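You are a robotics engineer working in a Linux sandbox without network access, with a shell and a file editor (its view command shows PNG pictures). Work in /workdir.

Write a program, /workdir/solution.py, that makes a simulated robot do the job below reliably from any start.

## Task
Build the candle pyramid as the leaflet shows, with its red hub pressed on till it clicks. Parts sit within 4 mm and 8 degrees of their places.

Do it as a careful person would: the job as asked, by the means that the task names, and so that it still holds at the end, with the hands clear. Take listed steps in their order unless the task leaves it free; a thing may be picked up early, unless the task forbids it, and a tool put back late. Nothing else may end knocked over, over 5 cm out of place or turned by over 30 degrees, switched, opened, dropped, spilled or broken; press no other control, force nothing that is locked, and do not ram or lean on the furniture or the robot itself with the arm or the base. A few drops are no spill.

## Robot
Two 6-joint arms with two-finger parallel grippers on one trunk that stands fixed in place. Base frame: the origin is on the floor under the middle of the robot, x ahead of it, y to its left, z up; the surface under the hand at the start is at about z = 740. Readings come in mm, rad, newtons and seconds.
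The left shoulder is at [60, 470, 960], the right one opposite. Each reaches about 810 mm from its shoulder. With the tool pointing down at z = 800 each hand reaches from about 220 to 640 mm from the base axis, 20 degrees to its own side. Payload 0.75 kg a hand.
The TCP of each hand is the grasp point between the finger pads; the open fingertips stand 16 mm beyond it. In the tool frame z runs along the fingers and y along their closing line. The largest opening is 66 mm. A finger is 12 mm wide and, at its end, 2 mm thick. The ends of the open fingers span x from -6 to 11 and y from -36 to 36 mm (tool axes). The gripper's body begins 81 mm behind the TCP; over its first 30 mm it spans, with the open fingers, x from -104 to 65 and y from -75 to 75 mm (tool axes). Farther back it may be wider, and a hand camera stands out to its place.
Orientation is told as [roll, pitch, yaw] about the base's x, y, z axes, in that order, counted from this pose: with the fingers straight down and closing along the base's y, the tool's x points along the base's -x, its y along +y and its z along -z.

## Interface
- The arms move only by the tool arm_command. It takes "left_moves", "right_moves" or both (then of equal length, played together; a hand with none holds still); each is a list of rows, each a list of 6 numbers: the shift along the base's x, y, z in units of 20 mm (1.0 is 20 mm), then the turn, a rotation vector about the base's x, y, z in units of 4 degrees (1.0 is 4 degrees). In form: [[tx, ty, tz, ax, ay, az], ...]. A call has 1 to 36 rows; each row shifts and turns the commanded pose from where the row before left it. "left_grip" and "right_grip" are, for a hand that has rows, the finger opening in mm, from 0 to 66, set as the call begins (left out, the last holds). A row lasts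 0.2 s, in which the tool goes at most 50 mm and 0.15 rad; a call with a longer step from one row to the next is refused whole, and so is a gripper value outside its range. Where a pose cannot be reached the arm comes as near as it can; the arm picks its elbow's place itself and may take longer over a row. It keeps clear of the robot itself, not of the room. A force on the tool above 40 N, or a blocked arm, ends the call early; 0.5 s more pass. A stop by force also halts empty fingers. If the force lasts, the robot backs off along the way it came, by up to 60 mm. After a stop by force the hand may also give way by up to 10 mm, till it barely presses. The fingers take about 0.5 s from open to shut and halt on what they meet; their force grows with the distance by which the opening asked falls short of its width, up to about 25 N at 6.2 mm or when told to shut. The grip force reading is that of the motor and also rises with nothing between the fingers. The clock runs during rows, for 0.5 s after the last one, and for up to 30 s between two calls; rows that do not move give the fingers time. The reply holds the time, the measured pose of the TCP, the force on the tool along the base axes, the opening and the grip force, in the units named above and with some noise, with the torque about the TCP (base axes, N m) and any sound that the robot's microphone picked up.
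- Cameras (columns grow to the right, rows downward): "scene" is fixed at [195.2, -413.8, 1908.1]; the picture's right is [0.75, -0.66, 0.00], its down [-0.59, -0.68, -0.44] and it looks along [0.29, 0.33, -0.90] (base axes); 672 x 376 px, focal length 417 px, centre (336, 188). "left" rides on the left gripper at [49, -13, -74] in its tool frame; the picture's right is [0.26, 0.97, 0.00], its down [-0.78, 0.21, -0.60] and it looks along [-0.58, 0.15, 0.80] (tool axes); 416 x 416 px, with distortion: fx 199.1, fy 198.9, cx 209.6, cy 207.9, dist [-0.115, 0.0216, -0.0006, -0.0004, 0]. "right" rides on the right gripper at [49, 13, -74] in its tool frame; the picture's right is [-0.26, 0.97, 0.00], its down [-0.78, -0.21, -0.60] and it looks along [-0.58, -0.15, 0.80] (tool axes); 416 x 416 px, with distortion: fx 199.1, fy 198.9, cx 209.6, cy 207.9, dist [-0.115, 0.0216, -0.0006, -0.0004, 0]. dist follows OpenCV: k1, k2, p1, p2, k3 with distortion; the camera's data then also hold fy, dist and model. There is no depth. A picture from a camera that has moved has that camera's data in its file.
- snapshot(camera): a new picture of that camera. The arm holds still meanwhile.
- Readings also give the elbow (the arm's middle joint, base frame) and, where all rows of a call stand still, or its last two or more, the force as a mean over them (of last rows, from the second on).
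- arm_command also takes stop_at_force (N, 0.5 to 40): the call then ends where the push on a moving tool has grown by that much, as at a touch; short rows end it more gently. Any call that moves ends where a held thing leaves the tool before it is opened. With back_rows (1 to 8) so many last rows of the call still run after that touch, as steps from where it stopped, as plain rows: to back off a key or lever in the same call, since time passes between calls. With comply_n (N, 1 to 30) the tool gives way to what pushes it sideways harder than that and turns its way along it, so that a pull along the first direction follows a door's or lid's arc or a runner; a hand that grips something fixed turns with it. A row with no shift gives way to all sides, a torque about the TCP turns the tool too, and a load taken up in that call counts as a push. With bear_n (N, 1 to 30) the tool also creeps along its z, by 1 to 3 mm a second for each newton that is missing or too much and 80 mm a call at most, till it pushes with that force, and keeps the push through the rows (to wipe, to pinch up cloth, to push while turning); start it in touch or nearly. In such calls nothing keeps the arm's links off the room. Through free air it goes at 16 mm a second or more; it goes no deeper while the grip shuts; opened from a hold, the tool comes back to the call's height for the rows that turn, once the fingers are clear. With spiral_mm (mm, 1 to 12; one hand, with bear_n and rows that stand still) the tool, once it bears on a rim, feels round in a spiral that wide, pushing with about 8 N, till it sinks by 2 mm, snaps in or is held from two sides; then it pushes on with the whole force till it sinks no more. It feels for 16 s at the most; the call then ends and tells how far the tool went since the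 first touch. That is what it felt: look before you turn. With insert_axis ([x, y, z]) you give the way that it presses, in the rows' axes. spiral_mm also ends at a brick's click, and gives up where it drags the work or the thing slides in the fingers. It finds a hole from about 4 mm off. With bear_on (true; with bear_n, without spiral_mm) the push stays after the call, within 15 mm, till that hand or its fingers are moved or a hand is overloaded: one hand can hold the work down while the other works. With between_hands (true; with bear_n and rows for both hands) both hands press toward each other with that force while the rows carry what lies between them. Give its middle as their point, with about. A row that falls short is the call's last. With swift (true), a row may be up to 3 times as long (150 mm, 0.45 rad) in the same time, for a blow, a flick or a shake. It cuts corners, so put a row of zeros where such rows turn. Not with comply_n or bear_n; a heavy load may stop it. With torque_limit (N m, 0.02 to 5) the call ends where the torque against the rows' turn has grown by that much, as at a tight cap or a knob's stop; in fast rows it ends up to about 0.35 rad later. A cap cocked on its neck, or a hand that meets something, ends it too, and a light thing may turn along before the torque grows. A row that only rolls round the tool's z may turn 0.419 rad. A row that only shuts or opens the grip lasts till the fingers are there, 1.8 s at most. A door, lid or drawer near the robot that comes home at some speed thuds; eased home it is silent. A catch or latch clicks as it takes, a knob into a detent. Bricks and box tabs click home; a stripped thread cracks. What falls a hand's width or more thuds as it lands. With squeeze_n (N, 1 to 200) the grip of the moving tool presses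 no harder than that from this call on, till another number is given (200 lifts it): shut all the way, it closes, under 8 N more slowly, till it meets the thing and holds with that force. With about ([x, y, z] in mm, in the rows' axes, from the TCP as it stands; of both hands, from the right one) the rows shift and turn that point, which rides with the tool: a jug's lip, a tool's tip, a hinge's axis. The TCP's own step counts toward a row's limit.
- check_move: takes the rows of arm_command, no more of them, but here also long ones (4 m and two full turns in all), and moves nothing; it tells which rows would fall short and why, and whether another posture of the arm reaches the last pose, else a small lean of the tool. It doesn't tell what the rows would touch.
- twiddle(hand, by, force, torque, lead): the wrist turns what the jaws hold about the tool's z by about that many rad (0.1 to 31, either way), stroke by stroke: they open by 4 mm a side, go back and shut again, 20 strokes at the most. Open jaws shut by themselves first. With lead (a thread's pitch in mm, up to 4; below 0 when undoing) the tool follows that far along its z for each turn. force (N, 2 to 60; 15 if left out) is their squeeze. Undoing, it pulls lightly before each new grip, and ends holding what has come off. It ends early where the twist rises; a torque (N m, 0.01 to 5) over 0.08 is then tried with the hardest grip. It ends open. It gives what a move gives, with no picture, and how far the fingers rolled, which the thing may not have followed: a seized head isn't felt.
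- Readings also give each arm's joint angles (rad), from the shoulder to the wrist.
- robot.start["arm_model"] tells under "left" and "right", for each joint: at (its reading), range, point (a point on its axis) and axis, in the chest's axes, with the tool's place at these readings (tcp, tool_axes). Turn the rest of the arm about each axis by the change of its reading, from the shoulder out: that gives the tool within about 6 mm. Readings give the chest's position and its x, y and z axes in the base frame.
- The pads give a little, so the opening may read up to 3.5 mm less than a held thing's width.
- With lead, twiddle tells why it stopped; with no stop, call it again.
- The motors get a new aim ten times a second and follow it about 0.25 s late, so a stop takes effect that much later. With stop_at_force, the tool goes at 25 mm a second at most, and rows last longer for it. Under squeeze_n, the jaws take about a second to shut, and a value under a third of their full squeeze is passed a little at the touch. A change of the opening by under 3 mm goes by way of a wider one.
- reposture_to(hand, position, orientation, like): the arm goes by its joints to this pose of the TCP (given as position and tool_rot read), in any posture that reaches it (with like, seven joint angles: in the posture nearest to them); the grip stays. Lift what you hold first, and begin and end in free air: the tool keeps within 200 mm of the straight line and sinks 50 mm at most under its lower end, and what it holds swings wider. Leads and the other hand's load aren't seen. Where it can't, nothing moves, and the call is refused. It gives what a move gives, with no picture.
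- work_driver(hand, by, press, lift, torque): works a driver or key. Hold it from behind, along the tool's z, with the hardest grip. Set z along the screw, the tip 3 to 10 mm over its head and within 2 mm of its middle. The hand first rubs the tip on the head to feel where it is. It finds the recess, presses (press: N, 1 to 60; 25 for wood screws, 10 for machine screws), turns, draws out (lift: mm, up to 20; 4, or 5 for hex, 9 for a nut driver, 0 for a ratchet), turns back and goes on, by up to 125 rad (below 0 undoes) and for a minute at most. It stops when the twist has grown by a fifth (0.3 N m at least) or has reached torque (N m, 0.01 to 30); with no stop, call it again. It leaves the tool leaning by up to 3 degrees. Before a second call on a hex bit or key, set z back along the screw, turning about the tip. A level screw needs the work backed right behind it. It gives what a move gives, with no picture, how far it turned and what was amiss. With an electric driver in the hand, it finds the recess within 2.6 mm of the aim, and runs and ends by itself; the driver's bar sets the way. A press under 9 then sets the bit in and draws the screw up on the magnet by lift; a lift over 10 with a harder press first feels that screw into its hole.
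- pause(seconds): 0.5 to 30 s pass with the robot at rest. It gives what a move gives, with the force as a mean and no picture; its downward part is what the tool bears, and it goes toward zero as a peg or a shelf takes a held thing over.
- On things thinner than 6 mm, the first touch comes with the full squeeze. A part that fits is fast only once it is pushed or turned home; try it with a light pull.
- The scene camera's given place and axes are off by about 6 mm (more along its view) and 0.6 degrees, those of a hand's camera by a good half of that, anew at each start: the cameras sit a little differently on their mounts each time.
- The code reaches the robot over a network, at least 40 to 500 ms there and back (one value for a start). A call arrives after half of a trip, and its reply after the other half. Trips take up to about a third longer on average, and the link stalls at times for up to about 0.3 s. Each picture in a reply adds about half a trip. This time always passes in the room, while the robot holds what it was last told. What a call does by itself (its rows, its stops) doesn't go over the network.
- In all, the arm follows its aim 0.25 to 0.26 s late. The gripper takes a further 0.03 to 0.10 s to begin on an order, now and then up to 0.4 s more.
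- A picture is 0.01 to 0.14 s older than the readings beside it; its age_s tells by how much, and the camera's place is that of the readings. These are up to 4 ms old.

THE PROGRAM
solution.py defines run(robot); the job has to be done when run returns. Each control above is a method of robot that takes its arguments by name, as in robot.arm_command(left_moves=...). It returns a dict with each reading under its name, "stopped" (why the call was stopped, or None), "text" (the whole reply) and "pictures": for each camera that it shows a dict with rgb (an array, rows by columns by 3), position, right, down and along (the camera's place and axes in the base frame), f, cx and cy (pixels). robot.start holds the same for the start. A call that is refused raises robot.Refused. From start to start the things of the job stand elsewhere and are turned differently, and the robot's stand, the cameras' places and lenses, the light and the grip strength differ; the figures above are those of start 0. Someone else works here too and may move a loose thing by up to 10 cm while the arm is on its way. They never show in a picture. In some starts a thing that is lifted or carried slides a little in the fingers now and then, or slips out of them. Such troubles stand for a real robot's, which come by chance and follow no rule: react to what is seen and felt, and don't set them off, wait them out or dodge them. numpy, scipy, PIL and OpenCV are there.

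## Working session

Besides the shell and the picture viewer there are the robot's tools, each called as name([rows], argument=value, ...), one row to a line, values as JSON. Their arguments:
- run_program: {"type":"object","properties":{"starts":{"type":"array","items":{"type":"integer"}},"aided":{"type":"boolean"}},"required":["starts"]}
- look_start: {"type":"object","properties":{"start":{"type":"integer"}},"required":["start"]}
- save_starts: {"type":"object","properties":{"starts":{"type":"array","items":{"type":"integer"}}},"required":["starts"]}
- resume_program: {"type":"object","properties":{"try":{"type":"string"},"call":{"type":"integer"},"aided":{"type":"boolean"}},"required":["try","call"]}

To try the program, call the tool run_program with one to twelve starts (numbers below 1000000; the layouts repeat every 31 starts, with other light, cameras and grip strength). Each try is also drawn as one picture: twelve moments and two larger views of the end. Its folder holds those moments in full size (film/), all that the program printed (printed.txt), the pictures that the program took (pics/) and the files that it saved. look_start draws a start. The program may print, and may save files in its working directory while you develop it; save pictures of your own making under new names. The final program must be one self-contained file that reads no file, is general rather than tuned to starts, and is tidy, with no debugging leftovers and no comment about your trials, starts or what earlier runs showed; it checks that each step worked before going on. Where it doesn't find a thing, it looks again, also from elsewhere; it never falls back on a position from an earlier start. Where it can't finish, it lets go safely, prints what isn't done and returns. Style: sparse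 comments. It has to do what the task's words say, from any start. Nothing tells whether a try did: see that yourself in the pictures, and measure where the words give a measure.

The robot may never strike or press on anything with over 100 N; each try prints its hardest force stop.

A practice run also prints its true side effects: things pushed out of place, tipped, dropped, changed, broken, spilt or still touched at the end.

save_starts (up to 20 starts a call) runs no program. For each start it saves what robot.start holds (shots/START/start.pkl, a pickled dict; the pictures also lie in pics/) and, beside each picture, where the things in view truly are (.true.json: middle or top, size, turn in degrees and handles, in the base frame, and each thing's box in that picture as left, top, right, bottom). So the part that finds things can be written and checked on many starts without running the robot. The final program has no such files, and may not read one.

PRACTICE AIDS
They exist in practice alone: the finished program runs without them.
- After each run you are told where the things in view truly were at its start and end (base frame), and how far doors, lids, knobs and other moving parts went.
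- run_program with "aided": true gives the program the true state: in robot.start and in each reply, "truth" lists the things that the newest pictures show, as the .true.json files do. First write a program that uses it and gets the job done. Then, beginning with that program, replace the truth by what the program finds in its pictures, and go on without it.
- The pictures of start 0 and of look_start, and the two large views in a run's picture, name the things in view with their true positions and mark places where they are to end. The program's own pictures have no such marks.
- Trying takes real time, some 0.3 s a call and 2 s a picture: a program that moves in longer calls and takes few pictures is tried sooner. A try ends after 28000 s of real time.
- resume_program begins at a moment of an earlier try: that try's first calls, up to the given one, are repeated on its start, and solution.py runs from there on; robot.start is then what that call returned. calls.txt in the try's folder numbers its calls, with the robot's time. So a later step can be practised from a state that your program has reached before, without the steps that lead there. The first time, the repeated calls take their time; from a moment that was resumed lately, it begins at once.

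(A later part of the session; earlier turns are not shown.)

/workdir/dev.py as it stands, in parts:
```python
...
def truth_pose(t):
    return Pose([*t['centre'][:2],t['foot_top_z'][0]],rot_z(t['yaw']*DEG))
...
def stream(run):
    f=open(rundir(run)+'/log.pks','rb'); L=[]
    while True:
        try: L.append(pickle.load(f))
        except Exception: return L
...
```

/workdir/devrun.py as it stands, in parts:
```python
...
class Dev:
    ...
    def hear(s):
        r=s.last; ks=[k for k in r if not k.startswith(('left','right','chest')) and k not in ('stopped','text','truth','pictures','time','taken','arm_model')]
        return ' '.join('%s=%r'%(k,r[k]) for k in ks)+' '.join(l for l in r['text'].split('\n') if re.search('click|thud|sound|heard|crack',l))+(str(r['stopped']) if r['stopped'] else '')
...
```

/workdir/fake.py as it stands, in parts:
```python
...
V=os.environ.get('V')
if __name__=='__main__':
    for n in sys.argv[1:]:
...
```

run_program(starts=[186,188,189,194,197,200,195,204], aided=true)

```text
start 186: the program ran to its end; ended at 1645 s after 946 calls; force stops 0; side effects: none; picture: runs/029_start186/film.png
truly, at the start (base frame, mm): pyramid base middle [484.0, 4.0, 760.0], turned -85.0 degrees; turntable middle [579.0, -512.0, 835.0], turned 41.0 degrees; little fir tree middle [380.0, 163.0, 772.0], turned -178.0 degrees; pyramid candle middle [323.0, 427.0, 782.0], turned -94.0 degrees; little fir tree middle [345.0, 297.0, 772.0], turned -118.0 degrees; pyramid candle middle [320.0, 382.0, 782.0], turned -94.0 degrees; little fir tree middle [291.0, 75.0, 772.0], turned 111.0 degrees; pyramid candle middle [316.0, 337.0, 782.0], turned -94.0 degrees; turned pillar middle [504.0, -216.0, 841.0], turned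 -76.0 degrees; turned pillar middle [514.0, -260.0, 841.0], turned -76.0 degrees; turned pillar middle [525.0, -303.0, 841.0], turned -76.0 degrees; three-armed yoke middle [366.0, -220.0, 745.0], turned -88.0 degrees; pyramid vane middle [579.0, 436.0, 747.0], turned -12.0 degrees; pyramid vane middle [508.0, 365.0, 765.0], turned 0.0 degrees; pyramid vane middle [404.0, 346.0, 747.0], turned 79.0 degrees; pyramid vane middle [508.0, 265.0, 765.0], turned 0.0 degrees
truly, at the end (base frame, mm): pyramid base middle [414.0, 1.0, 760.0], turned -90.0 degrees; turntable middle [419.0, 2.0, 864.0], turned 165.0 degrees; little fir tree middle [425.0, 35.0, 820.0], turned -154.0 degrees; pyramid candle middle [454.0, -67.0, 801.0], turned 74.0 degrees; little fir tree middle [440.0, -22.0, 820.0], turned 26.0 degrees; pyramid candle middle [335.0, 1.0, 801.0], turned -25.0 degrees; little fir tree middle [384.0, -7.0, 823.0], turned -132.0 degrees; pyramid candle middle [453.0, 70.0, 801.0], turned -82.0 degrees; turned pillar middle [382.0, -59.0, 835.0], turned -46.0 degrees; turned pillar middle [487.0, 2.0, 835.0], turned -55.0 degrees; turned pillar middle [382.0, 62.0, 835.0], turned -114.0 degrees; three-armed yoke middle [412.0, 17.0, 915.0], turned 30.0 degrees; pyramid vane middle [376.0, -52.0, 984.0], turned -132.0 degrees; pyramid vane middle [403.0, 72.0, 982.0], turned 108.0 degrees; pyramid vane middle [497.0, -13.0, 978.0], turned -12.0 degrees; pyramid vane middle [474.0, 57.0, 978.0], turned 48.0 degrees

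start 188: the program ran to its end; ended at 1661 s after 953 calls; force stops 0; side effects: none; picture: runs/029_start188/film.png
truly, at the start (base frame, mm): pyramid base middle [409.0, -51.0, 760.0], turned 177.0 degrees; turntable middle [607.0, -449.0, 835.0], turned 32.0 degrees; little fir tree middle [332.0, 262.0, 772.0], turned 38.0 degrees; pyramid candle middle [239.0, 307.0, 782.0], turned -85.0 degrees; little fir tree middle [240.0, 22.0, 772.0], turned 70.0 degrees; pyramid candle middle [244.0, 262.0, 782.0], turned -85.0 degrees; little fir tree middle [238.0, 432.0, 772.0], turned -64.0 degrees; pyramid candle middle [248.0, 217.0, 782.0], turned -85.0 degrees; turned pillar middle [488.0, -278.0, 841.0], turned -88.0 degrees; turned pillar middle [489.0, -323.0, 841.0], turned -88.0 degrees; turned pillar middle [490.0, -368.0, 841.0], turned -88.0 degrees; three-armed yoke middle [335.0, -269.0, 745.0], turned -175.0 degrees; pyramid vane middle [523.0, 428.0, 747.0], turned 93.0 degrees; pyramid vane middle [346.0, 437.0, 747.0], turned 94.0 degrees; pyramid vane middle [483.0, 259.0, 765.0], turned -3.0 degrees; pyramid vane middle [481.0, 210.0, 765.0], turned -3.0 degrees
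truly, at the end (base frame, mm): pyramid base middle [409.0, -51.0, 760.0], turned 177.0 degrees; turntable middle [404.0, -49.0, 864.0], turned 13.0 degrees; little fir tree middle [431.0, -26.0, 822.0], turned -43.0 degrees; pyramid candle middle [475.0, -94.0, 801.0], turned 154.0 degrees; little fir tree middle [414.0, -83.0, 822.0], turned 3.0 degrees; pyramid candle middle [339.0, -86.0, 801.0], turned 44.0 degrees; little fir tree middle [374.0, -40.0, 819.0], turned 33.0 degrees; pyramid candle middle [413.0, 28.0, 801.0], turned -36.0 degrees; turned pillar middle [402.0, -120.0, 835.0], turned -68.0 degrees; turned pillar middle [347.0, -12.0, 835.0], turned -134.0 degrees; turned pillar middle [468.0, -18.0, 835.0], turned -49.0 degrees; three-armed yoke middle [402.0, -66.0, 915.0], turned 177.0 degrees; pyramid vane middle [400.0, -121.0, 982.0], turned -89.0 degrees; pyramid vane middle [335.0, -13.0, 978.0], turned 151.0 degrees; pyramid vane middle [397.0, 25.0, 980.0], turned 91.0 degrees; pyramid vane middle [461.0, -10.0, 984.0], turned 31.0 degrees

start 189: the program ran to its end; ended at 1496 s after 951 calls; force stops 0; side effects: none; picture: runs/029_start189/film.png
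truly, at the start (base frame, mm): pyramid base middle [403.0, 3.0, 760.0], turned 97.0 degrees; turntable middle [544.0, -250.0, 844.0], turned -53.0 degrees; little fir tree middle [238.0, 12.0, 751.0], turned -83.0 degrees; pyramid candle middle [197.0, 360.0, 782.0], turned -90.0 degrees; little fir tree middle [562.0, 247.0, 772.0], turned 144.0 degrees; pyramid candle middle [197.0, 315.0, 782.0], turned -90.0 degrees; little fir tree middle [243.0, 493.0, 751.0], turned 132.0 degrees; pyramid candle middle [197.0, 270.0, 782.0], turned -90.0 degrees; turned pillar middle [434.0, -175.0, 841.0], turned -91.0 degrees; turned pillar middle [433.0, -220.0, 841.0], turned -91.0 degrees; turned pillar middle [432.0, -265.0, 841.0], turned -91.0 degrees; three-armed yoke middle [276.0, -264.0, 745.0], turned -78.0 degrees; pyramid vane middle [409.0, 424.0, 765.0], turned 0.0 degrees; pyramid vane middle [420.0, 534.0, 747.0], turned -165.0 degrees; pyramid vane middle [409.0, 324.0, 765.0], turned 0.0 degrees; pyramid vane middle [275.0, 252.0, 747.0], turned -85.0 degrees
truly, at the end (base frame, mm): pyramid base middle [399.0, 10.0, 760.0], turned 30.0 degrees; turntable middle [399.0, 10.0, 864.0], turned -82.0 degrees; little fir tree middle [365.0, 6.0, 821.0], turned -153.0 degrees; pyramid candle middle [320.0, 9.0, 801.0], turned 48.0 degrees; little fir tree middle [411.0, 41.0, 821.0], turned 85.0 degrees; pyramid candle middle [438.0, 78.0, 801.0], turned -28.0 degrees; little fir tree middle [420.0, -17.0, 821.0], turned -172.0 degrees; pyramid candle middle [439.0, -59.0, 801.0], turned 142.0 degrees; turned pillar middle [364.0, -51.0, 835.0], turned -76.0 degrees; turned pillar middle [469.0, 10.0, 835.0], turned -82.0 degrees; turned pillar middle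 [364.0, 70.0, 835.0], turned 165.0 degrees; three-armed yoke middle [390.0, -5.0, 915.0], turned 150.0 degrees; pyramid vane middle [355.0, 68.0, 981.0], turned 127.0 degrees; pyramid vane middle [370.0, -57.0, 981.0], turned -113.0 degrees; pyramid vane middle [443.0, -48.0, 982.0], turned -53.0 degrees; pyramid vane middle [472.0, 19.0, 982.0], turned 7.0 degrees

start 194: the program ran to its end; ended at 2136 s after 1264 calls; force stops 1, the hardest at 40 N; side effects: none; picture: runs/029_start194/film.png
truly, at the start (base frame, mm): pyramid base middle [418.0, -150.0, 760.0], turned -90.0 degrees; turntable middle [582.0, -564.0, 835.0], turned 146.0 degrees; little fir tree middle [309.0, 138.0, 772.0], turned 114.0 degrees; pyramid candle middle [253.0, 252.0, 782.0], turned -93.0 degrees; little fir tree middle [257.0, -81.0, 772.0], turned 36.0 degrees; pyramid candle middle [250.0, 207.0, 782.0], turned -93.0 degrees; little fir tree middle [315.0, 3.0, 772.0], turned 30.0 degrees; pyramid candle middle [248.0, 163.0, 782.0], turned -93.0 degrees; turned pillar middle [487.0, -360.0, 841.0], turned -92.0 degrees; turned pillar middle [485.0, -405.0, 841.0], turned -92.0 degrees; turned pillar middle [484.0, -450.0, 841.0], turned -92.0 degrees; three-armed yoke middle [310.0, -415.0, 745.0], turned 14.0 degrees; pyramid vane middle [583.0, 213.0, 747.0], turned -63.0 degrees; pyramid vane middle [293.0, 332.0, 747.0], turned 178.0 degrees; pyramid vane middle [458.0, 165.0, 765.0], turned 0.0 degrees; pyramid vane middle [458.0, 115.0, 765.0], turned 0.0 degrees
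truly, at the end (base frame, mm): pyramid base middle [397.0, -123.0, 760.0], turned -98.0 degrees; turntable middle [393.0, -119.0, 864.0], turned -101.0 degrees; little fir tree middle [394.0, -148.0, 821.0], turned 117.0 degrees; pyramid candle middle [319.0, -112.0, 801.0], turned -12.0 degrees; little fir tree middle [279.0, -350.0, 751.0], turned -54.0 degrees; pyramid candle middle [445.0, -61.0, 801.0], turned -62.0 degrees; little fir tree middle [418.0, -110.0, 820.0], turned 57.0 degrees; pyramid candle middle [427.0, -196.0, 801.0], turned -138.0 degrees; turned pillar middle [351.0, -176.0, 835.0], turned -66.0 degrees; turned pillar middle [464.0, -130.0, 835.0], turned -52.0 degrees; turned pillar middle [368.0, -56.0, 835.0], turned -177.0 degrees; three-armed yoke middle [381.0, -131.0, 916.0], turned 142.0 degrees; pyramid vane middle [440.0, -167.0, 985.0], turned -45.0 degrees; pyramid vane middle [459.0, -96.0, 983.0], turned 15.0 degrees; pyramid vane middle [407.0, -44.0, 979.0], turned 75.0 degrees; pyramid vane middle [318.0, -134.0, 979.0], turned -165.0 degrees

start 197: the program ran to its end; ended at 1835 s after 1063 calls; force stops 0; side effects: none; picture: runs/029_start197/film.png
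truly, at the start (base frame, mm): pyramid base middle [489.0, -61.0, 760.0], turned -90.0 degrees; turntable middle [676.0, -440.0, 835.0], turned -10.0 degrees; little fir tree middle [311.0, -60.0, 772.0], turned -80.0 degrees; pyramid candle middle [271.0, 323.0, 782.0], turned -89.0 degrees; little fir tree middle [642.0, 421.0, 772.0], turned -47.0 degrees; pyramid candle middle [271.0, 278.0, 782.0], turned -89.0 degrees; little fir tree middle [346.0, 127.0, 772.0], turned -46.0 degrees; pyramid candle middle [272.0, 233.0, 782.0], turned -89.0 degrees; turned pillar middle [583.0, -238.0, 841.0], turned -96.0 degrees; turned pillar middle [579.0, -283.0, 841.0], turned -96.0 degrees; turned pillar middle [574.0, -328.0, 841.0], turned -96.0 degrees; three-armed yoke middle [406.0, -321.0, 745.0], turned -130.0 degrees; pyramid vane middle [347.0, 341.0, 747.0], turned 81.0 degrees; pyramid vane middle [498.0, 460.0, 747.0], turned 174.0 degrees; pyramid vane middle [524.0, 238.0, 765.0], turned 2.0 degrees; pyramid vane middle [656.0, 45.0, 747.0], turned 69.0 degrees
truly, at the end (base frame, mm): pyramid base middle [489.0, -61.0, 760.0], turned -90.0 degrees; turntable middle [486.0, -65.0, 864.0], turned 4.0 degrees; little fir tree middle [456.0, -48.0, 821.0], turned -176.0 degrees; pyramid candle middle [528.0, 7.0, 801.0], turned -54.0 degrees; little fir tree middle [489.0, -97.0, 820.0], turned 135.0 degrees; pyramid candle middle [410.0, -62.0, 801.0], turned 31.0 degrees; little fir tree middle [515.0, -45.0, 823.0], turned -73.0 degrees; pyramid candle middle [529.0, -129.0, 801.0], turned -107.0 degrees; turned pillar middle [452.0, -124.0, 835.0], turned -62.0 degrees; turned pillar middle [451.0, -3.0, 835.0], turned -153.0 degrees; turned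 pillar middle [557.0, -63.0, 835.0], turned -44.0 degrees; three-armed yoke middle [476.0, -81.0, 915.0], turned 150.0 degrees; pyramid vane middle [542.0, -112.0, 981.0], turned -36.0 degrees; pyramid vane middle [423.0, -27.0, 981.0], turned 144.0 degrees; pyramid vane middle [490.0, 3.0, 984.0], turned 84.0 degrees; pyramid vane middle [660.0, 48.0, 747.0], turned 70.0 degrees

start 200: the program ran to its end; ended at 1774 s after 1120 calls; force stops 0; side effects: none; picture: runs/029_start200/film.png
truly, at the start (base frame, mm): pyramid base middle [417.0, -94.0, 760.0], turned -91.0 degrees; turntable middle [308.0, -504.0, 844.0], turned 22.0 degrees; little fir tree middle [346.0, 232.0, 772.0], turned -166.0 degrees; pyramid candle middle [219.0, 283.0, 782.0], turned -86.0 degrees; little fir tree middle [240.0, -137.0, 772.0], turned -177.0 degrees; pyramid candle middle [223.0, 238.0, 782.0], turned -86.0 degrees; little fir tree middle [499.0, 49.0, 772.0], turned 35.0 degrees; pyramid candle middle [226.0, 193.0, 782.0], turned -86.0 degrees; turned pillar middle [488.0, -290.0, 841.0], turned -90.0 degrees; turned pillar middle [488.0, -335.0, 841.0], turned -90.0 degrees; turned pillar middle [488.0, -380.0, 841.0], turned -90.0 degrees; three-armed yoke middle [320.0, -318.0, 745.0], turned 9.0 degrees; pyramid vane middle [591.0, 367.0, 747.0], turned 0.0 degrees; pyramid vane middle [458.0, 265.0, 765.0], turned 0.0 degrees; pyramid vane middle [310.0, 325.0, 747.0], turned 74.0 degrees; pyramid vane middle [458.0, 165.0, 765.0], turned 0.0 degrees
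truly, at the end (base frame, mm): pyramid base middle [427.0, -95.0, 760.0], turned -97.0 degrees; turntable middle [430.0, -99.0, 864.0], turned 177.0 degrees; little fir tree middle [398.0, -113.0, 821.0], turned -120.0 degrees; pyramid candle middle [349.0, -85.0, 801.0], turned -4.0 degrees; little fir tree middle [422.0, -62.0, 823.0], turned -50.0 degrees; pyramid candle middle [475.0, -32.0, 801.0], turned -56.0 degrees; little fir tree middle [458.0, -116.0, 819.0], turned 125.0 degrees; pyramid candle middle [458.0, -168.0, 801.0], turned -106.0 degrees; turned pillar middle [387.0, -153.0, 835.0], turned -61.0 degrees; turned pillar middle [499.0, -107.0, 835.0], turned -79.0 degrees; turned pillar middle [402.0, -33.0, 835.0], turned 176.0 degrees; three-armed yoke middle [421.0, -114.0, 916.0], turned 143.0 degrees; pyramid vane middle [440.0, -31.0, 984.0], turned 85.0 degrees; pyramid vane middle [427.0, -177.0, 978.0], turned -95.0 degrees; pyramid vane middle [318.0, 319.0, 747.0], turned 46.0 degrees; pyramid vane middle [494.0, -145.0, 978.0], turned -35.0 degrees

start 195: the program ran to its end; ended at 1862 s after 988 calls; force stops 6, the hardest at 40 N; side effects: py rack was pushed out of place; py rack was dropped, not set down; picture: runs/029_start195/film.png
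truly, at the start (base frame, mm): pyramid base middle [316.0, -6.0, 760.0], turned -178.0 degrees; turntable middle [421.0, -478.0, 835.0], turned -39.0 degrees; little fir tree middle [510.0, 138.0, 772.0], turned 107.0 degrees; pyramid candle middle [220.0, 397.0, 782.0], turned -83.0 degrees; little fir tree middle [340.0, 389.0, 772.0], turned 154.0 degrees; pyramid candle middle [225.0, 352.0, 782.0], turned -83.0 degrees; little fir tree middle [345.0, 157.0, 772.0], turned -43.0 degrees; pyramid candle middle [230.0, 307.0, 782.0], turned -83.0 degrees; turned pillar middle [449.0, -180.0, 841.0], turned -91.0 degrees; turned pillar middle [448.0, -225.0, 841.0], turned -91.0 degrees; turned pillar middle [447.0, -270.0, 841.0], turned -91.0 degrees; three-armed yoke middle [321.0, -224.0, 745.0], turned -93.0 degrees; pyramid vane middle [560.0, 430.0, 747.0], turned -4.0 degrees; pyramid vane middle [567.0, 242.0, 747.0], turned 69.0 degrees; pyramid vane middle [458.0, 315.0, 765.0], turned 0.0 degrees; pyramid vane middle [500.0, -34.0, 747.0], turned 86.0 degrees
truly, at the end (base frame, mm): pyramid base middle [318.0, -7.0, 760.0], turned -177.0 degrees; turntable middle [313.0, -6.0, 864.0], turned 127.0 degrees; little fir tree middle [284.0, 7.0, 819.0], turned -1.0 degrees; pyramid candle middle [388.0, -43.0, 801.0], turned 155.0 degrees; little fir tree middle [320.0, -40.0, 822.0], turned -134.0 degrees; pyramid candle middle [252.0, -51.0, 801.0], turned 46.0 degrees; pyramid candle middle [313.0, 72.0, 801.0], turned -73.0 degrees; turned pillar middle [317.0, -76.0, 835.0], turned -65.0 degrees; turned pillar middle [253.0, 26.0, 835.0], turned -107.0 degrees; turned pillar middle [374.0, 31.0, 835.0], turned -43.0 degrees; three-armed yoke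 middle [312.0, -22.0, 916.0], turned -179.0 degrees; pyramid vane middle [235.0, -13.0, 979.0], turned -174.0 degrees; pyramid vane middle [590.0, 212.0, 747.0], turned 76.0 degrees; pyramid vane middle [554.0, 424.0, 747.0], turned -169.0 degrees; pyramid vane middle [500.0, -34.0, 747.0], turned 86.0 degrees; pyramid vane middle [580.0, 119.0, 768.0], turned 92.0 degrees

start 204: the program ran to its end; ended at 1511 s after 780 calls; force stops 3, the hardest at 40 N; side effects: py rack was pushed out of place; picture: runs/029_start204/film.png
truly, at the start (base frame, mm): pyramid base middle [394.0, -1.0, 760.0], turned -90.0 degrees; turntable middle [532.0, -223.0, 844.0], turned -17.0 degrees; little fir tree middle [278.0, 136.0, 772.0], turned -91.0 degrees; pyramid candle middle [202.0, 417.0, 782.0], turned -88.0 degrees; little fir tree middle [243.0, -9.0, 772.0], turned -123.0 degrees; pyramid candle middle [204.0, 372.0, 782.0], turned -88.0 degrees; little fir tree middle [224.0, 524.0, 772.0], turned -31.0 degrees; pyramid candle middle [205.0, 327.0, 782.0], turned -88.0 degrees; turned pillar middle [426.0, -148.0, 841.0], turned -88.0 degrees; turned pillar middle [428.0, -193.0, 841.0], turned -88.0 degrees; turned pillar middle [430.0, -238.0, 841.0], turned -88.0 degrees; three-armed yoke middle [392.0, -513.0, 745.0], turned 174.0 degrees; pyramid vane middle [477.0, 492.0, 747.0], turned 62.0 degrees; pyramid vane middle [408.0, 365.0, 765.0], turned 0.0 degrees; pyramid vane middle [408.0, 315.0, 765.0], turned 0.0 degrees; pyramid vane middle [402.0, 519.0, 747.0], turned 85.0 degrees
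truly, at the end (base frame, mm): pyramid base middle [395.0, -1.0, 760.0], turned -90.0 degrees; turntable middle [395.0, -2.0, 864.0], turned -13.0 degrees; little fir tree middle [370.0, 22.0, 821.0], turned -64.0 degrees; pyramid candle middle [435.0, -69.0, 801.0], turned 140.0 degrees; little fir tree middle [387.0, -35.0, 821.0], turned 137.0 degrees; pyramid candle middle [315.0, -2.0, 801.0], turned 48.0 degrees; pyramid candle middle [434.0, 67.0, 801.0], turned -45.0 degrees; turned pillar middle [360.0, -62.0, 835.0], turned -61.0 degrees; turned pillar middle [359.0, 59.0, 835.0], turned -133.0 degrees; three-armed yoke middle [386.0, -16.0, 915.0], turned 151.0 degrees; pyramid vane middle [477.0, 492.0, 747.0], turned 62.0 degrees; pyramid vane middle [544.0, 332.0, 747.0], turned 25.0 degrees; pyramid vane middle [248.0, 716.0, 764.0], turned 24.0 degrees; pyramid vane middle [402.0, 519.0, 747.0], turned 85.0 degrees; pyramid vane middle [290.0, 333.0, 747.0], turned 76.0 degrees; pyramid vane middle [520.0, 181.0, 747.0], turned 31.0 degrees
```

```bash
cd /workdir; for s in 186 188 189 194 197 200 195 204; do echo "== $s"; grep -n 'trying\|built\|Not in\|Error\|lost \|badly\|^cpu\|!!' runs/029_start$s/out.txt | sed 's/np\.[a-z0-9]*//g' | cut -c1-150 | head -40; done
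```

```text
== 186
168:563 !! heard='snap'heard: snap 
268:The pyramid is built.
269:cpu 168.750209215 calls 946
== 188
101:303 lost yoke [ 334. -252.  740.]
103:yoke: the yoke is not where it was; trying again
171:531 !! heard='snap'heard: snap 
247:vane: out of reach; trying again
259:vane: out of reach; trying again
262:835 lost vane [437. 461. 756.]
264:vane: the vane is not where it was; trying again
266:840 !! heard='thud'heard: thud 
270:851 lost vane [634. 141. 754.]
272:vane: the vane is not where it was; trying again
298:The pyramid is built.
299:cpu 187.690462488 calls 953
== 189
186:614 !! heard='snap'heard: snap 
217:vane: the place is out of reach; trying again
226:vane: the place is out of reach; trying again
250:vane: the place is out of reach; trying again
288:The pyramid is built.
289:cpu 167.050515437 calls 951
== 194
155:552 !! heard='snap'heard: snap 
214:vane: out of reach; trying again
262:943 sits badly candle [0.28 4.64 2.58] 1.4
274:981 lost tree [377. -94. 740.]
275:981 lost tree [ 360. -151.  740.]
300:1052 sits badly tree [ 6.03 -3.54  0.11] 3.33
303:1054 lost tree [ 368. -113.  740.]
305:tree: the tree is not where it was; trying again
315:1084 sits badly candle [ 5.62  7.25 -0.77] 0.35
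321:tree: out of reach; trying again
340:1162 !! stops so far='1, the hardest at 40 N' stopped in row 9 (right hand)='the force on the tool passed its limit at 40 N (the readings are from
341:tree: the arm was stopped; trying again
342:1163 !! stops so far='1, the hardest at 40 N' 
343:1164 !! stops so far='1, the hardest at 40 N' 
344:1165 !! stops so far='1, the hardest at 40 N' 
346:1166 !! stops so far='1, the hardest at 40 N' 
347:1167 !! stops so far='1, the hardest at 40 N' 
349:1169 !! stops so far='1, the hardest at 40 N' 
350:1170 !! stops so far='1, the hardest at 40 N' 
351:1171 !! stops so far='1, the hardest at 40 N' 
352:1172 !! stops so far='1, the hardest at 40 N' 
353:1173 !! stops so far='1, the hardest at 40 N' 
354:1174 !! stops so far='1, the hardest at 40 N' 
355:1175 !! stops so far='1, the hardest at 40 N' 
356:1177 !! stops so far='1, the hardest at 40 N' 
357:1178 !! stops so far='1, the hardest at 40 N' 
358:1179 !! stops so far='1, the hardest at 40 N' 
359:1180 !! stops so far='1, the hardest at 40 N' 
360:1181 !! stops so far='1, the hardest at 40 N' 
361:1182 !! stops so far='1, the hardest at 40 N' 
362:1183 !! stops so far='1, the hardest at 40 N' 
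363:1184 !! stops so far='1, the hardest at 40 N' 
364:1185 !! stops so far='1, the hardest at 40 N' 
368:1187 !! stops so far='1, the hardest at 40 N' 
369:1188 !! stops so far='1, the hardest at 40 N' 
370:1190 !! stops so far='1, the hardest at 40 N' 
371:1191 !! stops so far='1, the hardest at 40 N' 
372:1192 !! stops so far='1, the hardest at 40 N' 
373:1194 !! stops so far='1, the hardest at 40 N' 
374:1195 !! stops so far='1, the hardest at 40 N' 
== 197
150:466 !! heard='snap'heard: snap 
179:vane: out of reach; trying again
233:vane: the place is out of reach; trying again
281:vane: out of reach; trying again
290:vane: out of reach; trying again
306:vane: out of reach; trying again
311:1037 lost vane [632.  58. 755.]
316:vane: out of reach; trying again
319:vane: out of reach; trying again
322:vane: out of reach; trying again
325:vane: out of reach; trying again
328:vane: out of reach; trying again
331:vane: out of reach; trying again
334:vane: out of reach; trying again
337:vane: out of reach; trying again
338:Not in place: 1 x vane
339:cpu 189.688879867 calls 1060
== 200
148:447 !! heard='snap'heard: snap 
220:vane: the place is out of reach; trying again
259:vane: out of reach; trying again
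274:vane: out of reach; trying again
291:vane: out of reach; trying again
300:vane: the place is out of reach; trying again
309:vane: the place is out of reach; trying again
318:vane: the place is out of reach; trying again
327:vane: the place is out of reach; trying again
336:vane: the place is out of reach; trying again
345:vane: the place is out of reach; trying again
348:Not in place: 1 x vane
349:cpu 195.691431526 calls 1112
== 195
157:593 !! heard='snap'heard: snap 
187:744 !! stops so far='1, the hardest at 40 N' stopped in row 5 (left hand)='the force on the tool passed its limit at 40 N (the readings are from a
189:747 !! stops so far='1, the hardest at 40 N' 
192:750 !! stops so far='1, the hardest at 40 N' 
193:751 !! stops so far='1, the hardest at 40 N' 
194:752 !! stops so far='1, the hardest at 40 N' 
195:753 !! stops so far='1, the hardest at 40 N' 
196:754 !! stops so far='1, the hardest at 40 N' 
197:755 !! stops so far='1, the hardest at 40 N' 
198:756 !! stops so far='1, the hardest at 40 N' 
199:757 !! stops so far='1, the hardest at 40 N' 
201:760 !! stops so far='1, the hardest at 40 N' 
203:763 !! stops so far='1, the hardest at 40 N' 
204:764 !! stops so far='1, the hardest at 40 N' 
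205:765 !! stops so far='1, the hardest at 40 N' 
206:766 !! stops so far='1, the hardest at 40 N' 
207:767 !! stops so far='1, the hardest at 40 N' 
208:768 !! stops so far='1, the hardest at 40 N' 
209:769 !! stops so far='1, the hardest at 40 N' 
210:770 !! stops so far='1, the hardest at 40 N' 
212:773 !! stops so far='1, the hardest at 40 N' 
214:776 !! stops so far='1, the hardest at 40 N' 
215:777 !! stops so far='1, the hardest at 40 N' 
216:778 !! stops so far='1, the hardest at 40 N' 
217:779 !! stops so far='1, the hardest at 40 N' 
218:780 !! stops so far='1, the hardest at 40 N' 
219:781 !! stops so far='1, the hardest at 40 N' 
220:782 !! stops so far='1, the hardest at 40 N' 
221:783 !! stops so far='2, the hardest at 40 N' stopped in row 23 (left hand)='the force on the tool passed its limit at 40 N (the readings are from 
223:786 !! stops so far='2, the hardest at 40 N' 
226:789 !! stops so far='2, the hardest at 40 N' 
227:790 !! stops so far='2, the hardest at 40 N' 
228:791 !! stops so far='2, the hardest at 40 N' 
229:792 !! stops so far='2, the hardest at 40 N' 
230:793 !! stops so far='2, the hardest at 40 N' 
231:794 !! stops so far='2, the hardest at 40 N' 
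232:795 !! stops so far='2, the hardest at 40 N' 
233:796 !! stops so far='2, the hardest at 40 N' 
235:799 !! stops so far='2, the hardest at 40 N' 
237:802 !! stops so far='2, the hardest at 40 N' 
== 204
166:509 lost hub [ 280. -285.  739.]
168:hub: the hub is not where it was; trying again
180:546 !! heard='snap'heard: snap 
192:vane: out of reach; trying again
202:622 !! stops so far='1, the hardest at 40 N' stopped in row 12 (left hand)='the force on the tool passed its limit at 40 N (the readings are from 
204:625 !! stops so far='1, the hardest at 40 N' 
206:628 !! stops so far='1, the hardest at 40 N' 
207:629 !! stops so far='1, the hardest at 40 N' 
208:630 !! stops so far='1, the hardest at 40 N' 
209:631 !! stops so far='1, the hardest at 40 N' 
210:632 !! stops so far='1, the hardest at 40 N' 
211:633 !! stops so far='1, the hardest at 40 N' 
212:634 !! stops so far='1, the hardest at 40 N' 
213:635 !! stops so far='1, the hardest at 40 N' 
215:638 !! stops so far='1, the hardest at 40 N' 
217:641 !! stops so far='1, the hardest at 40 N' 
218:642 !! stops so far='1, the hardest at 40 N' 
219:643 !! stops so far='1, the hardest at 40 N' 
220:644 !! stops so far='1, the hardest at 40 N' 
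221:645 !! stops so far='1, the hardest at 40 N' 
222:646 !! stops so far='1, the hardest at 40 N' 
223:647 !! stops so far='1, the hardest at 40 N' 
224:648 !! stops so far='1, the hardest at 40 N' 
226:651 !! stops so far='1, the hardest at 40 N' 
228:654 !! stops so far='1, the hardest at 40 N' 
229:655 !! stops so far='1, the hardest at 40 N' 
230:656 !! stops so far='1, the hardest at 40 N' 
231:657 !! stops so far='1, the hardest at 40 N' 
232:658 !! stops so far='1, the hardest at 40 N' 
233:659 !! stops so far='1, the hardest at 40 N' 
234:660 !! stops so far='1, the hardest at 40 N' 
235:661 !! stops so far='2, the hardest at 40 N' stopped in row 17 (left hand)='the force on the tool passed its limit at 40 N (the readings are from 
237:664 !! stops so far='2, the hardest at 40 N' 
238:666 lost base [391.  -5. 740.]
239:vane: the pyramid is not where it was; trying again
240:667 !! stops so far='2, the hardest at 40 N' 
241:668 !! stops so far='2, the hardest at 40 N' 
242:669 !! stops so far='2, the hardest at 40 N' 
244:669 sits badly tree [-4.21  2.85  0.  ] 0.72
245:670 !! stops so far='2, the hardest at 40 N' 
```

View /workdir/runs/029_start186/film.png

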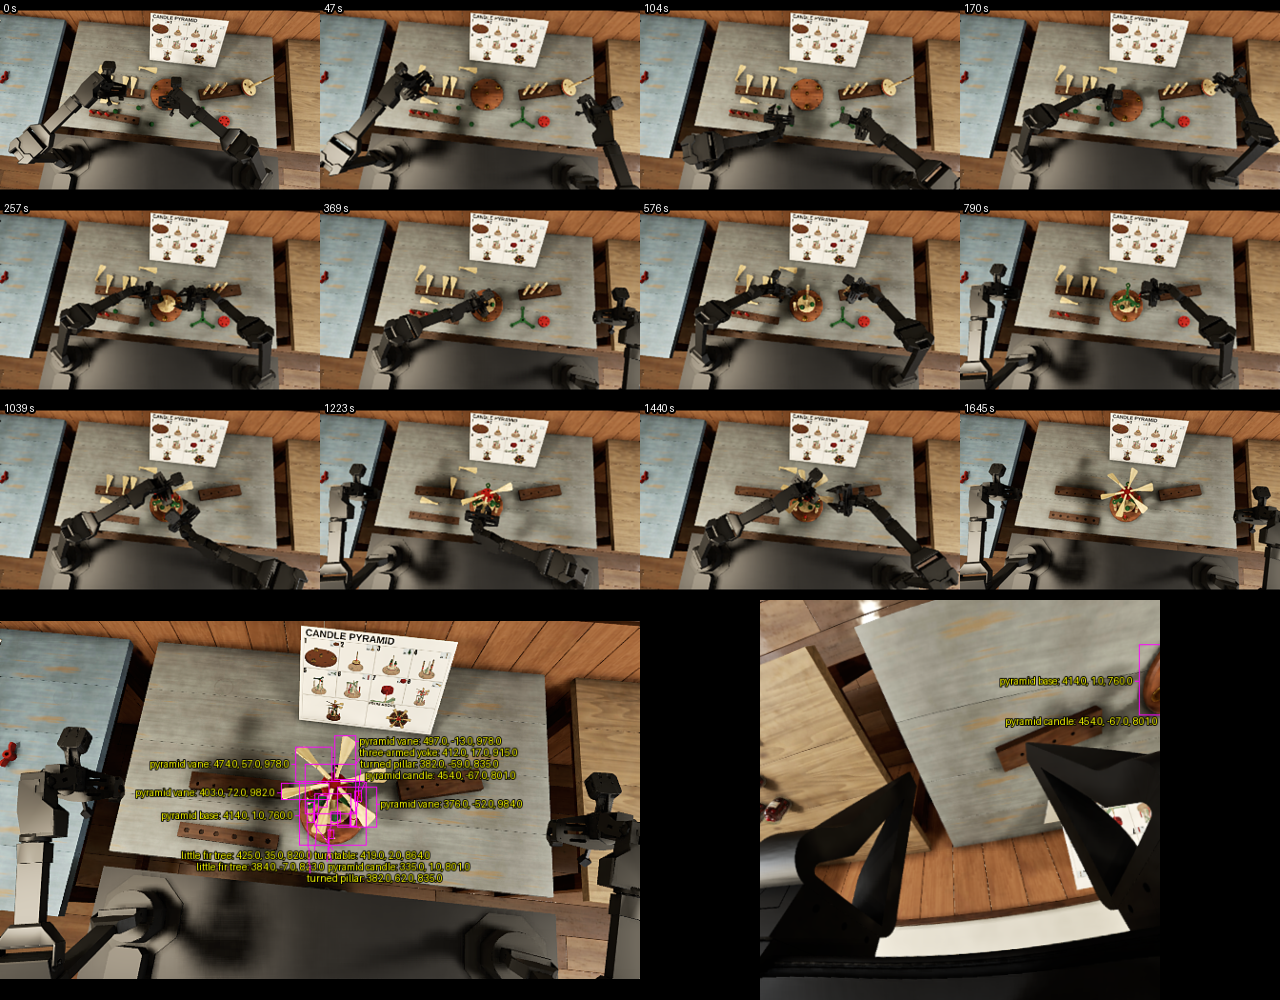

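```bash
cd /workdir; sed -i "s/'taken','arm_model')/'taken','arm_model','stops so far')/" devrun.py; cat > lean.py <<'EOF'
from devrun import *
def offs(T):
    g=lambda k:[t for t in T if t['name'].split()[-1]==k]
    if not g('base'): return
    b=np.array(g('base')[0]['centre']); o={}
    for t in g('turntable'): o['tt']=(np.array(t['centre'])-b)[:2]; o['tilt']=t['tilt']
    for t in g('yoke'): o['yo']=(truth_pose(t)((0,-18,0))-b)[:2]; o['yt']=t['tilt']
    if len(g('pillar'))==3: o['pi']=(np.mean([t['centre'] for t in g('pillar')],0)-b)[:2]; o['pt']=[t['tilt'] for t in g('pillar')]
    return {k:np.round(v,1).tolist() for k,v in o.items() if norm(v)<30}
if __name__=='__main__':
  for run in sys.argv[1:]:
    S=stream(run); L=[e for e in S if e[0]!='pic']; last=None; print(run)
    for _,i,r in (e for e in S if e[0]=='pic'):
        T=L[i][2].get('truth'); o=T and offs(T)
        if o and 'yo' in o and 'tt' in o and (last is None or norm(np.subtract(o['tt'],last['tt']))+norm(np.subtract(o['yo'],last['yo']))>1.9): print(i,r['tag'],o); last=o
EOF
python lean.py 029_start186 029_start189 | cut -c1-170 | head -90; python - <<'EOF'
from devrun import *
L=[e for e in stream('029_start186') if e[0]!='pic']
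T=[e[2]['truth'] for e in L if e[2].get('truth')][-1]
for t in T[:3]+T[-2:]: print(t)
EOF
```

```text
029_start186
352 set yoke {'tt': [0.0, 0.0], 'tilt': 0, 'yo': [2.0, -2.6], 'yt': 1, 'pi': [0.0, 0.3], 'pt': [0, 0, 0]}
367 set yoke {'tt': [0.0, 0.0], 'tilt': 0, 'yo': [0.3, -0.4], 'yt': 1, 'pi': [0.0, 0.3], 'pt': [0, 0, 0]}
383 set yoke {'tt': [0.0, 0.0], 'tilt': 0, 'yo': [2.3, -0.4], 'yt': 0, 'pi': [0.3, 0.7], 'pt': [1, 0, 0]}
437 pick candle {'tt': [0.0, 0.0], 'tilt': 0, 'yo': [0.0, -0.6], 'yt': 0, 'pi': [0.0, 0.3], 'pt': [0, 0, 0]}
561 set hub {'tt': [-1.0, 0.0], 'tilt': 0, 'yo': [1.0, -0.6], 'yt': 0, 'pi': [0.0, 0.3], 'pt': [0, 0, 0]}
596 set vane {'tt': [0.0, 0.0], 'tilt': 0, 'yo': [0.0, -0.6], 'yt': 0, 'pi': [0.0, 0.3], 'pt': [0, 0, 0]}
612 set vane {'tt': [0.0, 1.0], 'tilt': 0, 'yo': [1.0, -0.6], 'yt': 0, 'pi': [0.0, 0.3], 'pt': [0, 0, 0]}
647 set vane {'tt': [0.0, -1.0], 'tilt': 1, 'yo': [1.0, -1.6], 'yt': 0, 'pi': [0.0, 0.3], 'pt': [0, 0, 0]}
652 done vane {'tt': [-1.0, 0.0], 'tilt': 0, 'yo': [0.0, -0.6], 'yt': 0, 'pi': [0.0, 0.3], 'pt': [0, 0, 0]}
686 set vane {'tt': [0.0, 0.0], 'tilt': 0, 'yo': [1.0, -0.6], 'yt': 0, 'pi': [0.0, 0.3], 'pt': [0, 0, 0]}
689 set vane {'tt': [0.0, -1.0], 'tilt': 1, 'yo': [1.0, -1.6], 'yt': 0, 'pi': [0.0, 0.0], 'pt': [0, 0, 0]}
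694 done vane {'tt': [-1.0, 0.0], 'tilt': 0, 'yo': [0.0, -0.6], 'yt': 0, 'pi': [0.0, 0.3], 'pt': [0, 0, 0]}
718 turn {'tt': [-1.0, -5.0], 'tilt': 3, 'yo': [-1.0, -7.6], 'yt': 0, 'pi': [-1.0, -3.3], 'pt': [3, 2, 3]}
756 done vane {'tt': [-1.0, -4.0], 'tilt': 3, 'yo': [-1.0, -6.6], 'yt': 0, 'pi': [-1.0, -2.7], 'pt': [2, 2, 2]}
780 turn {'tt': [0.0, 1.0], 'tilt': 0, 'yo': [0.0, -0.6], 'yt': 0, 'pi': [0.0, 0.0], 'pt': [0, 0, 0]}
874 turn {'tt': [5.0, 1.0], 'tilt': 3, 'yo': [7.0, 0.4], 'yt': 0, 'pi': [3.0, 0.7], 'pt': [2, 3, 3]}
918 set vane {'tt': [5.0, 0.0], 'tilt': 3, 'yo': [8.0, -1.6], 'yt': 0, 'pi': [4.0, -0.3], 'pt': [3, 3, 3]}
929 set vane {'tt': [4.0, 0.0], 'tilt': 3, 'yo': [6.0, -0.6], 'yt': 0, 'pi': [3.0, 0.0], 'pt': [2, 2, 2]}
933 set vane {'tt': [4.0, 1.0], 'tilt': 3, 'yo': [7.0, -0.6], 'yt': 0, 'pi': [3.0, 0.7], 'pt': [2, 2, 2]}
937 done vane {'tt': [5.0, 1.0], 'tilt': 3, 'yo': [7.0, 0.4], 'yt': 0, 'pi': [3.0, 0.7], 'pt': [2, 2, 2]}
029_start189
385 set yoke {'tt': [1.0, 0.0], 'tilt': 0, 'yo': [0.0, 1.6], 'yt': 1, 'pi': [0.7, 0.3], 'pt': [0, 0, 0]}
390 set yoke {'tt': [1.0, 0.0], 'tilt': 0, 'yo': [2.0, 0.6], 'yt': 0, 'pi': [0.7, 0.3], 'pt': [0, 0, 0]}
414 set yoke {'tt': [1.0, 1.0], 'tilt': 0, 'yo': [2.0, 2.6], 'yt': 0, 'pi': [1.0, 1.0], 'pt': [1, 1, 0]}
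419 done yoke {'tt': [1.0, 0.0], 'tilt': 0, 'yo': [1.0, 1.6], 'yt': 0, 'pi': [0.7, 0.3], 'pt': [0, 0, 0]}
694 set vane {'tt': [1.0, -1.0], 'tilt': 1, 'yo': [0.7, -0.3], 'yt': 0, 'pi': [0.7, -0.7], 'pt': [1, 1, 1]}
699 done vane {'tt': [0.0, 0.0], 'tilt': 0, 'yo': [1.0, 0.6], 'yt': 0, 'pi': [0.7, 0.7], 'pt': [0, 0, 0]}
769 turn {'tt': [-5.0, 0.0], 'tilt': 3, 'yo': [-6.0, 0.6], 'yt': 0, 'pi': [-3.0, -0.3], 'pt': [2, 2, 2]}
809 set vane {'tt': [-4.0, -1.0], 'tilt': 3, 'yo': [-5.0, -0.4], 'yt': 0, 'pi': [-3.0, -0.7], 'pt': [2, 2, 2]}
812 set vane {'tt': [-3.0, -1.0], 'tilt': 2, 'yo': [-4.0, -0.4], 'yt': 0, 'pi': [-2.0, -0.7], 'pt': [1, 1, 1]}
817 done vane {'tt': [0.0, 0.0], 'tilt': 0, 'yo': [0.0, 0.6], 'yt': 0, 'pi': [0.0, -0.3], 'pt': [0, 0, 0]}
900 set vane {'tt': [0.0, -1.0], 'tilt': 1, 'yo': [0.0, -0.4], 'yt': 0, 'pi': [0.0, -0.7], 'pt': [0, 0, 0]}
903 set vane {'tt': [-1.0, -2.0], 'tilt': 1, 'yo': [-1.0, -0.4], 'yt': 0, 'pi': [-1.0, -0.7], 'pt': [0, 1, 1]}
908 done vane {'tt': [0.0, 0.0], 'tilt': 0, 'yo': [0.0, 0.6], 'yt': 0, 'pi': [0.0, -0.3], 'pt': [0, 0, 0]}
{'name': 'pyramid base', 'centre': [414.0, 1.0, 760.0], 'size': [200.0, 200.0, 40.0], 'yaw': -90.0, 'tilt': 0, 'foot_top_z': [740.0, 780.0]}
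{'name': 'turntable', 'centre': [419.0, 2.0, 864.0], 'size': [104.0, 104.0, 208.0], 'yaw': 165.0, 'tilt': 3, 'foot_top_z': [756.0, 971.0]}
{'name': 'little fir tree', 'centre': [425.0, 35.0, 820.0], 'size': [28.0, 28.0, 64.0], 'yaw': -154.0, 'tilt': 3, 'foot_top_z': [787.0, 853.0]}
{'name': 'pyramid vane', 'centre': [497.0, -13.0, 978.0], 'size': [116.0, 36.0, 35.0], 'yaw': -12.0, 'tilt': 5, 'foot_top_z': [955.0, 1000.0]}
{'name': 'pyramid vane', 'centre': [474.0, 57.0, 978.0], 'size': [116.0, 36.0, 35.0], 'yaw': 48.0, 'tilt': 4, 'foot_top_z': [956.0, 1001.0]}
```

```bash
cd /workdir; f(){ sed -n "$2p" runs/029_start$1/out.txt | grep -v "stops so far='[0-9], the hardest at 40 N' $" | sed 's/np\.[a-z0-9]*//g;s/stops so far=[^N]*N.//' | cut -c1-${3:-170}; }; f 195 158,192; echo; f 204 181,204; cat sh.py zz.py
```

```text
595 pushed [0.1 0.7 0.6] tilt [0.4 0.2] sig 0.4 Fz 4.1  R:yo129/84,tu28/92,ba50/90,hu265/96 L:tu67/70,yo175/89,ba78/83,hu92/98 heard='snap'heard: snap
600 sits hub after 1 [0.18 0.11 0.59] 0.18 0.8
== checkpoint 600 t=1126 cpu 103
600 vane [(1.48, 'left', 0), (4.24, 'left', 0), (0.97, 'left', 0), (1.01, 'left', 0), (3.17, 'left', 0), (1.42, 'left', 0)]
600 take [514. 433. 755.] 35.73 grip [3. 0. 5.] 30.0
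619 at grip [-1.38  0.94 -0.49 -0.21  0.74  2.86]
628 closed 8.0 [-1.7   0.02 -0.85  0.04  0.35  2.44]
630 lifted 8.0 [-0.96 -0.22  0.92  0.61 -1.16 -0.61]
636 far OFF[-2. -0. -2.] [-1.1 -1.8 31.9] tilt [1.1 1.4] yaw -3.4 sig 0.3 Fz -1.6 L:va78/96 L:yo23/100,va78/83,ba22/81,hu199/98 R:yo153/93,tu84/71,va128/89,ba93/92,hu177/
645 over OFF[-1. -1. -3.] [-0.7  0.2 21.9] tilt [ 1.2 -0.5] yaw -2.7 sig 0.2 Fz -3.3 .2>1.9>1.1 L:yo30/93,va79/81,ba22/86,hu216/99 R:yo158/94,tu85/70,va122/95,ba90/92,hu1
655 pushed OFF[-2. -3. -2.] [ 1.2  1.4 17.4] tilt [-1.2 -0.9] yaw -2.7 sig 0.3 Fz 10.2 1>2.1>1.1 L:yo17/100,va78/80,ba16/56,hu222/98 R:yo159/93,tu86/76,va119/94,ba88/93,h
658 over OFF[-2. -1. -2.] [ 6.4  1.7 22.5] tilt [ 0.8 -1.3] yaw -5.3 sig 0.3 Fz -4.2  L:yo10/70,va79/84,ba19/89,hu195/96 R:yo153/88,tu77/71,va120/91,ba92/90,hu175/95 
668 pushed OFF[-1.  1. -2.] [ 1.6 -1.2  6.2] tilt [ 1.5 -0. ] yaw -1.0 sig 2.1 Fz 3.0 .2>0.8>0.8 L:yo47/80,va60/76,ba13/76,hu246/95 R:yo159/89,tu82/73,va85/89,ba93/87,hu1
671 pushed OFF[-1.  1. -2.] [ 1.2 -0.6  2.1] tilt [ 0.3 -1.4] yaw -0.1 sig 0.5 Fz 4.1  L:yo44/84,va52/73,hu253/95 R:yo158/92,tu82/70,va74/90,ba89/88,hu151/93 
674 pushed [ 1.3 -0.3  0.6] tilt [-0.3 -0.8] yaw -0.7 sig 0.5 Fz 1.7  L:yo40/87,va54/68,hu245/94 R:yo159/93,tu78/70,va73/97,ba85/89,hu150/93 
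679 sits vane after 2 [ 0.29 -1.56  1.49] 2.13 0.4
== checkpoint 679 t=1265 cpu 109
679 vane [(1.54, 'left', 0), (2.49, 'left', 0), (1.99, 'left', 0), (2.06, 'left', 0), (1.46, 'left', 0)]
679 take [410. 315. 765.] 2.66 grip [3. 0. 5.] 30.0
697 at grip [-1.59 -0.27 -0.89  1.66 -0.93  2.3 ]
706 closed 8.9 [ 1.61  0.44 -0.57  1.21 -0.99  2.62]
708 lifted 7.7 [ 0.19  0.3   0.24 -1.51  1.35  0.39]
713 retraced hub [ 0.    0.    0.    0.12 -0.03 13.  ] [ -1.84  -7.    -0.61   1.52   0.44 -12.09] 59 0.1 0.82
714 far OFF[ 0. -3.  0.] [10.8  6.  32.2] tilt [ 6.3 -0.2] yaw -2.0 sig 0.4 Fz -1.5 5/95 L:va68/95,yo38/10,va64/82,ba7/10,hu74/79 R:yo40/17,tu10/90,va122/82,va62/85,ba12/
722 retraced vane [ 0.    0.    0.   -0.28  0.21 -5.99] [ 9.5  -3.09  0.58 -0.04  0.91  4.46] 65 0.0 1.0
723 over OFF[-1. -2. -0.] [ 4.9  7.  25.2] tilt [1.6 2.8] yaw -0.7 sig 0.3 Fz 17.2 >4.2 L:va73/100,yo38/5,va53/98,ba8/41,hu80/97 R:yo38/14,tu11/90,va47/90,va125/85,hu122/
733 pushed OFF[-0. -3.  0.] [ 3.6  6.6 24.6] tilt [0.8 3.2] yaw -0.9 sig 0.3 Fz 37.9 8>5.1 L:va72/94,yo34/5,va42/97,ba6/30,hu74/95 R:yo21/4,tu15/80,va52/80,va126/88,ba4/0
735 retraced vane [  0.     0.     0.    -1.52   0.14 -12.91] [-0.87 -0.47  0.26 -0.75 -0.86 10.05] 50 0.0 0.99
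736 over OFF[ 0. -3.  0.] [ 3.4  6.6 24.8] tilt [0.3 2. ] yaw -0.3 sig 0.3 Fz 20.0  L:va62/98,yo26/7,va61/96,ba11/33,hu76/97 R:yo32/4,tu6/47,va47/87,va124/87,hu119/80 
744 !!  stopped in row 5 (left hand)='the force on the tool passed its limit at 40 N (the readings are from after the stop); the commanded pose is now the measured one'st
746 pushed OFF[ 1. -2.  0.] [-6.  -0.7 25.1] tilt [-1.7  0.5] yaw 3.0 sig 0.9 Fz 1.6 >4.8 L:va61/96,yo37/10,va73/97,ba8/26,hu69/93 R:yo39/17,va41/79,va121/62,ba3/17,hu93/
748 retraced vane [ 0.    0.    0.   -0.61  0.1  -5.97] [-3.95  0.58 -0.14 -1.68 -0.7   4.75] 60 0.08 0.96
749 over [-5.2 -7.5 32.1] tilt [-1.7  0.4] yaw 4.2 sig 0.3 Fz -6.2  L:va61/100,yo60/51,va84/94,ba15/59,hu70/88 R:yo38/20,va43/81,va117/80,ba3/17,hu89/69 

548 pushed [-0.6 -0.6 -0.1] tilt [-0.1 -0.3] sig 0.5 Fz 3.0  R:yo164/92,tu27/100,ba51/96,hu262/99 L:yo211/94,tu93/69,ba114/92,hu115/97 heard='snap'heard: snap
553 sits hub after 1 [-0.41 -0.67 -0.07] 0.42 0.8
== checkpoint 553 t=985 cpu 104
553 vane [(1.66, 'left', 0), (1.86, 'left', 0), (1.44, 'left', 0), (1.42, 'left', 0)]
553 take [355. 363. 765.] 2.71 grip [3. 0. 5.] 30.0
567 at grip [-0.92 -0.3  -0.17  0.47  0.82 -0.43]
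569 closed 8.2 [-0.13 -0.11  0.04  0.52  0.69 -0.51]
571 lifted 8.7 [ 0.3   0.24 -0.56 -2.08  1.    0.11]
576 retraced turntable [ 0.    0.    0.    0.09 -0.05 13.  ] [-1.55 -0.29 -0.15  1.73  2.26  0.98] 53 0.53 0.69
576 retraced hub [ 0.    0.    0.    0.97 -1.93 39.94] [-5.38  1.23  0.42  0.15 -2.46  5.62] 62 0.44 0.87
576 far OFF[-0. -2. -1.] [ -9.1 -27.3  30.7] tilt [-1.  -5.8] yaw -59.2 sig 1.1 Fz -1.9  L:va71/97 L:va78/92,yo60/45,ba35/34,hu118/81 R:tu63/66,yo64/36,va60/93,ba96/89,hu
vane: out of reach; trying again
== checkpoint 579 t=1038 cpu 107
583 retraced hub [ 0.   0.   0.   0.  -0.2  6. ] [-3.66  2.41 -0.67 -1.33 -3.12 -5.94] 87 0.38 0.72
584 far OFF[ 1. -3. -1.] [-5.4  2.9 32.5] tilt [-1.4 -0.1] yaw 0.5 sig 0.4 Fz -4.3  L:va75/90,yo60/53,ba37/54,hu94/70 R:tu45/77,yo159/91,va53/86,ba64/85,hu110/96 
588 retraced hub [ 0.    0.    0.    0.01  0.01 -6.  ] [-3.89  2.71 -0.3  -1.55 -0.99  5.77] 105 0.45 1.0
588 over OFF[-0. -3. -1.] [-5.3  4.4 24.7] tilt [-1.2  1.2] yaw 0.2 sig 0.8 Fz 7.7  e6.8>2.2 L:va72/91,yo83/34,ba31/41,hu85/18 R:tu50/80,yo161/93,va63/88,ba68/88,hu107/97
598 pushed [-5.6  4.8 24.5] tilt [0.1 1.2] yaw -0.2 sig 0.3 Fz 26.4 .5>5.0>5.3 L:va74/94,yo71/33,ba29/20,hu106/78 R:yo164/92,tu46/78,va63/88,ba71/77,hu107/99 
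601 over [-5.8  5.  25.3] tilt [-1.3  2.4] yaw 0.3 sig 0.4 Fz -4.1  L:va81/93,yo81/38,ba29/34,hu111/72 R:yo163/91,tu57/77,va63/95,ba76/77,hu108/97 
611 pushed [-6.2  4.7 24.6] tilt [0.1 0.4] yaw -0.6 sig 0.3 Fz 32.8 4.8>5.2>5.7 L:va83/80,yo56/41,ba29/24,hu99/85 R:tu52/82,yo168/92,va59/89,ba80/82,hu107/98 
614 over [-5.9  4.6 24.5] tilt [-0.4  1.9] yaw -0.5 sig 0.4 Fz 12.1  L:va80/93,yo59/45,ba26/11,hu105/80 R:tu56/85,yo172/93,ba80/81,va56/87,hu104/98 
622 !!  stopped in row 12 (left hand)='the force on the tool passed its limit at 40 N (the readings are from after the stop); the commanded pose is now the measured one's
624 pushed [-5.2  3.8 25.5] tilt [1.3 0.2] yaw -0.4 sig 0.3 Fz 1.1 .4>6.7>5.9 L:va82/95,yo42/47,ba23/13,hu100/86 R:tu55/83,yo160/95,ba83/75,va58/93,hu105/97  stopped in r
"sh.py run first last [scale cols dots]: overlay sheet of the pictures of these calls"
from dev import *
run=sys.argv[1]; a,b=int(sys.argv[2]),int(sys.argv[3]); s=float(sys.argv[4]) if len(sys.argv)>4 else 1
cols=int(sys.argv[5]) if len(sys.argv)>5 else 4; dots=len(sys.argv)<7 or sys.argv[6]=='1'
if os.path.exists('v/a.png'): os.remove('v/a.png')
sheet([overlay(p,s,dots=dots) for p in pics(run,lambda i,r:a<=i<=b)],cols=cols)
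"zz.py scale half dots run:call:kind ...: crops round a body (held one preferred), with the recorded outlines"
from dev import *
s=float(sys.argv[1]); half=float(sys.argv[2]); dots=sys.argv[3]=='1'; ims=[]
if os.path.exists('v/a.png'): os.remove('v/a.png')
for a in sys.argv[4:]:
    run,call,kind=a.split(':'); p=pics(run,lambda i,r:i==int(call))[0]
    B=sorted([b for b in p.bodies if b[0]==kind],key=lambda b:(b[4] not in HANDS,b[4] is None))[0]
    u,v=p.project(B[2](np.array([0,0,0.]) if kind!='hub' else np.array([0,0,20.])))
    ims.append(overlay(p,s,(u,v,half),dots))
sheet(ims,cols=int(1500//(2*half*s)))
```

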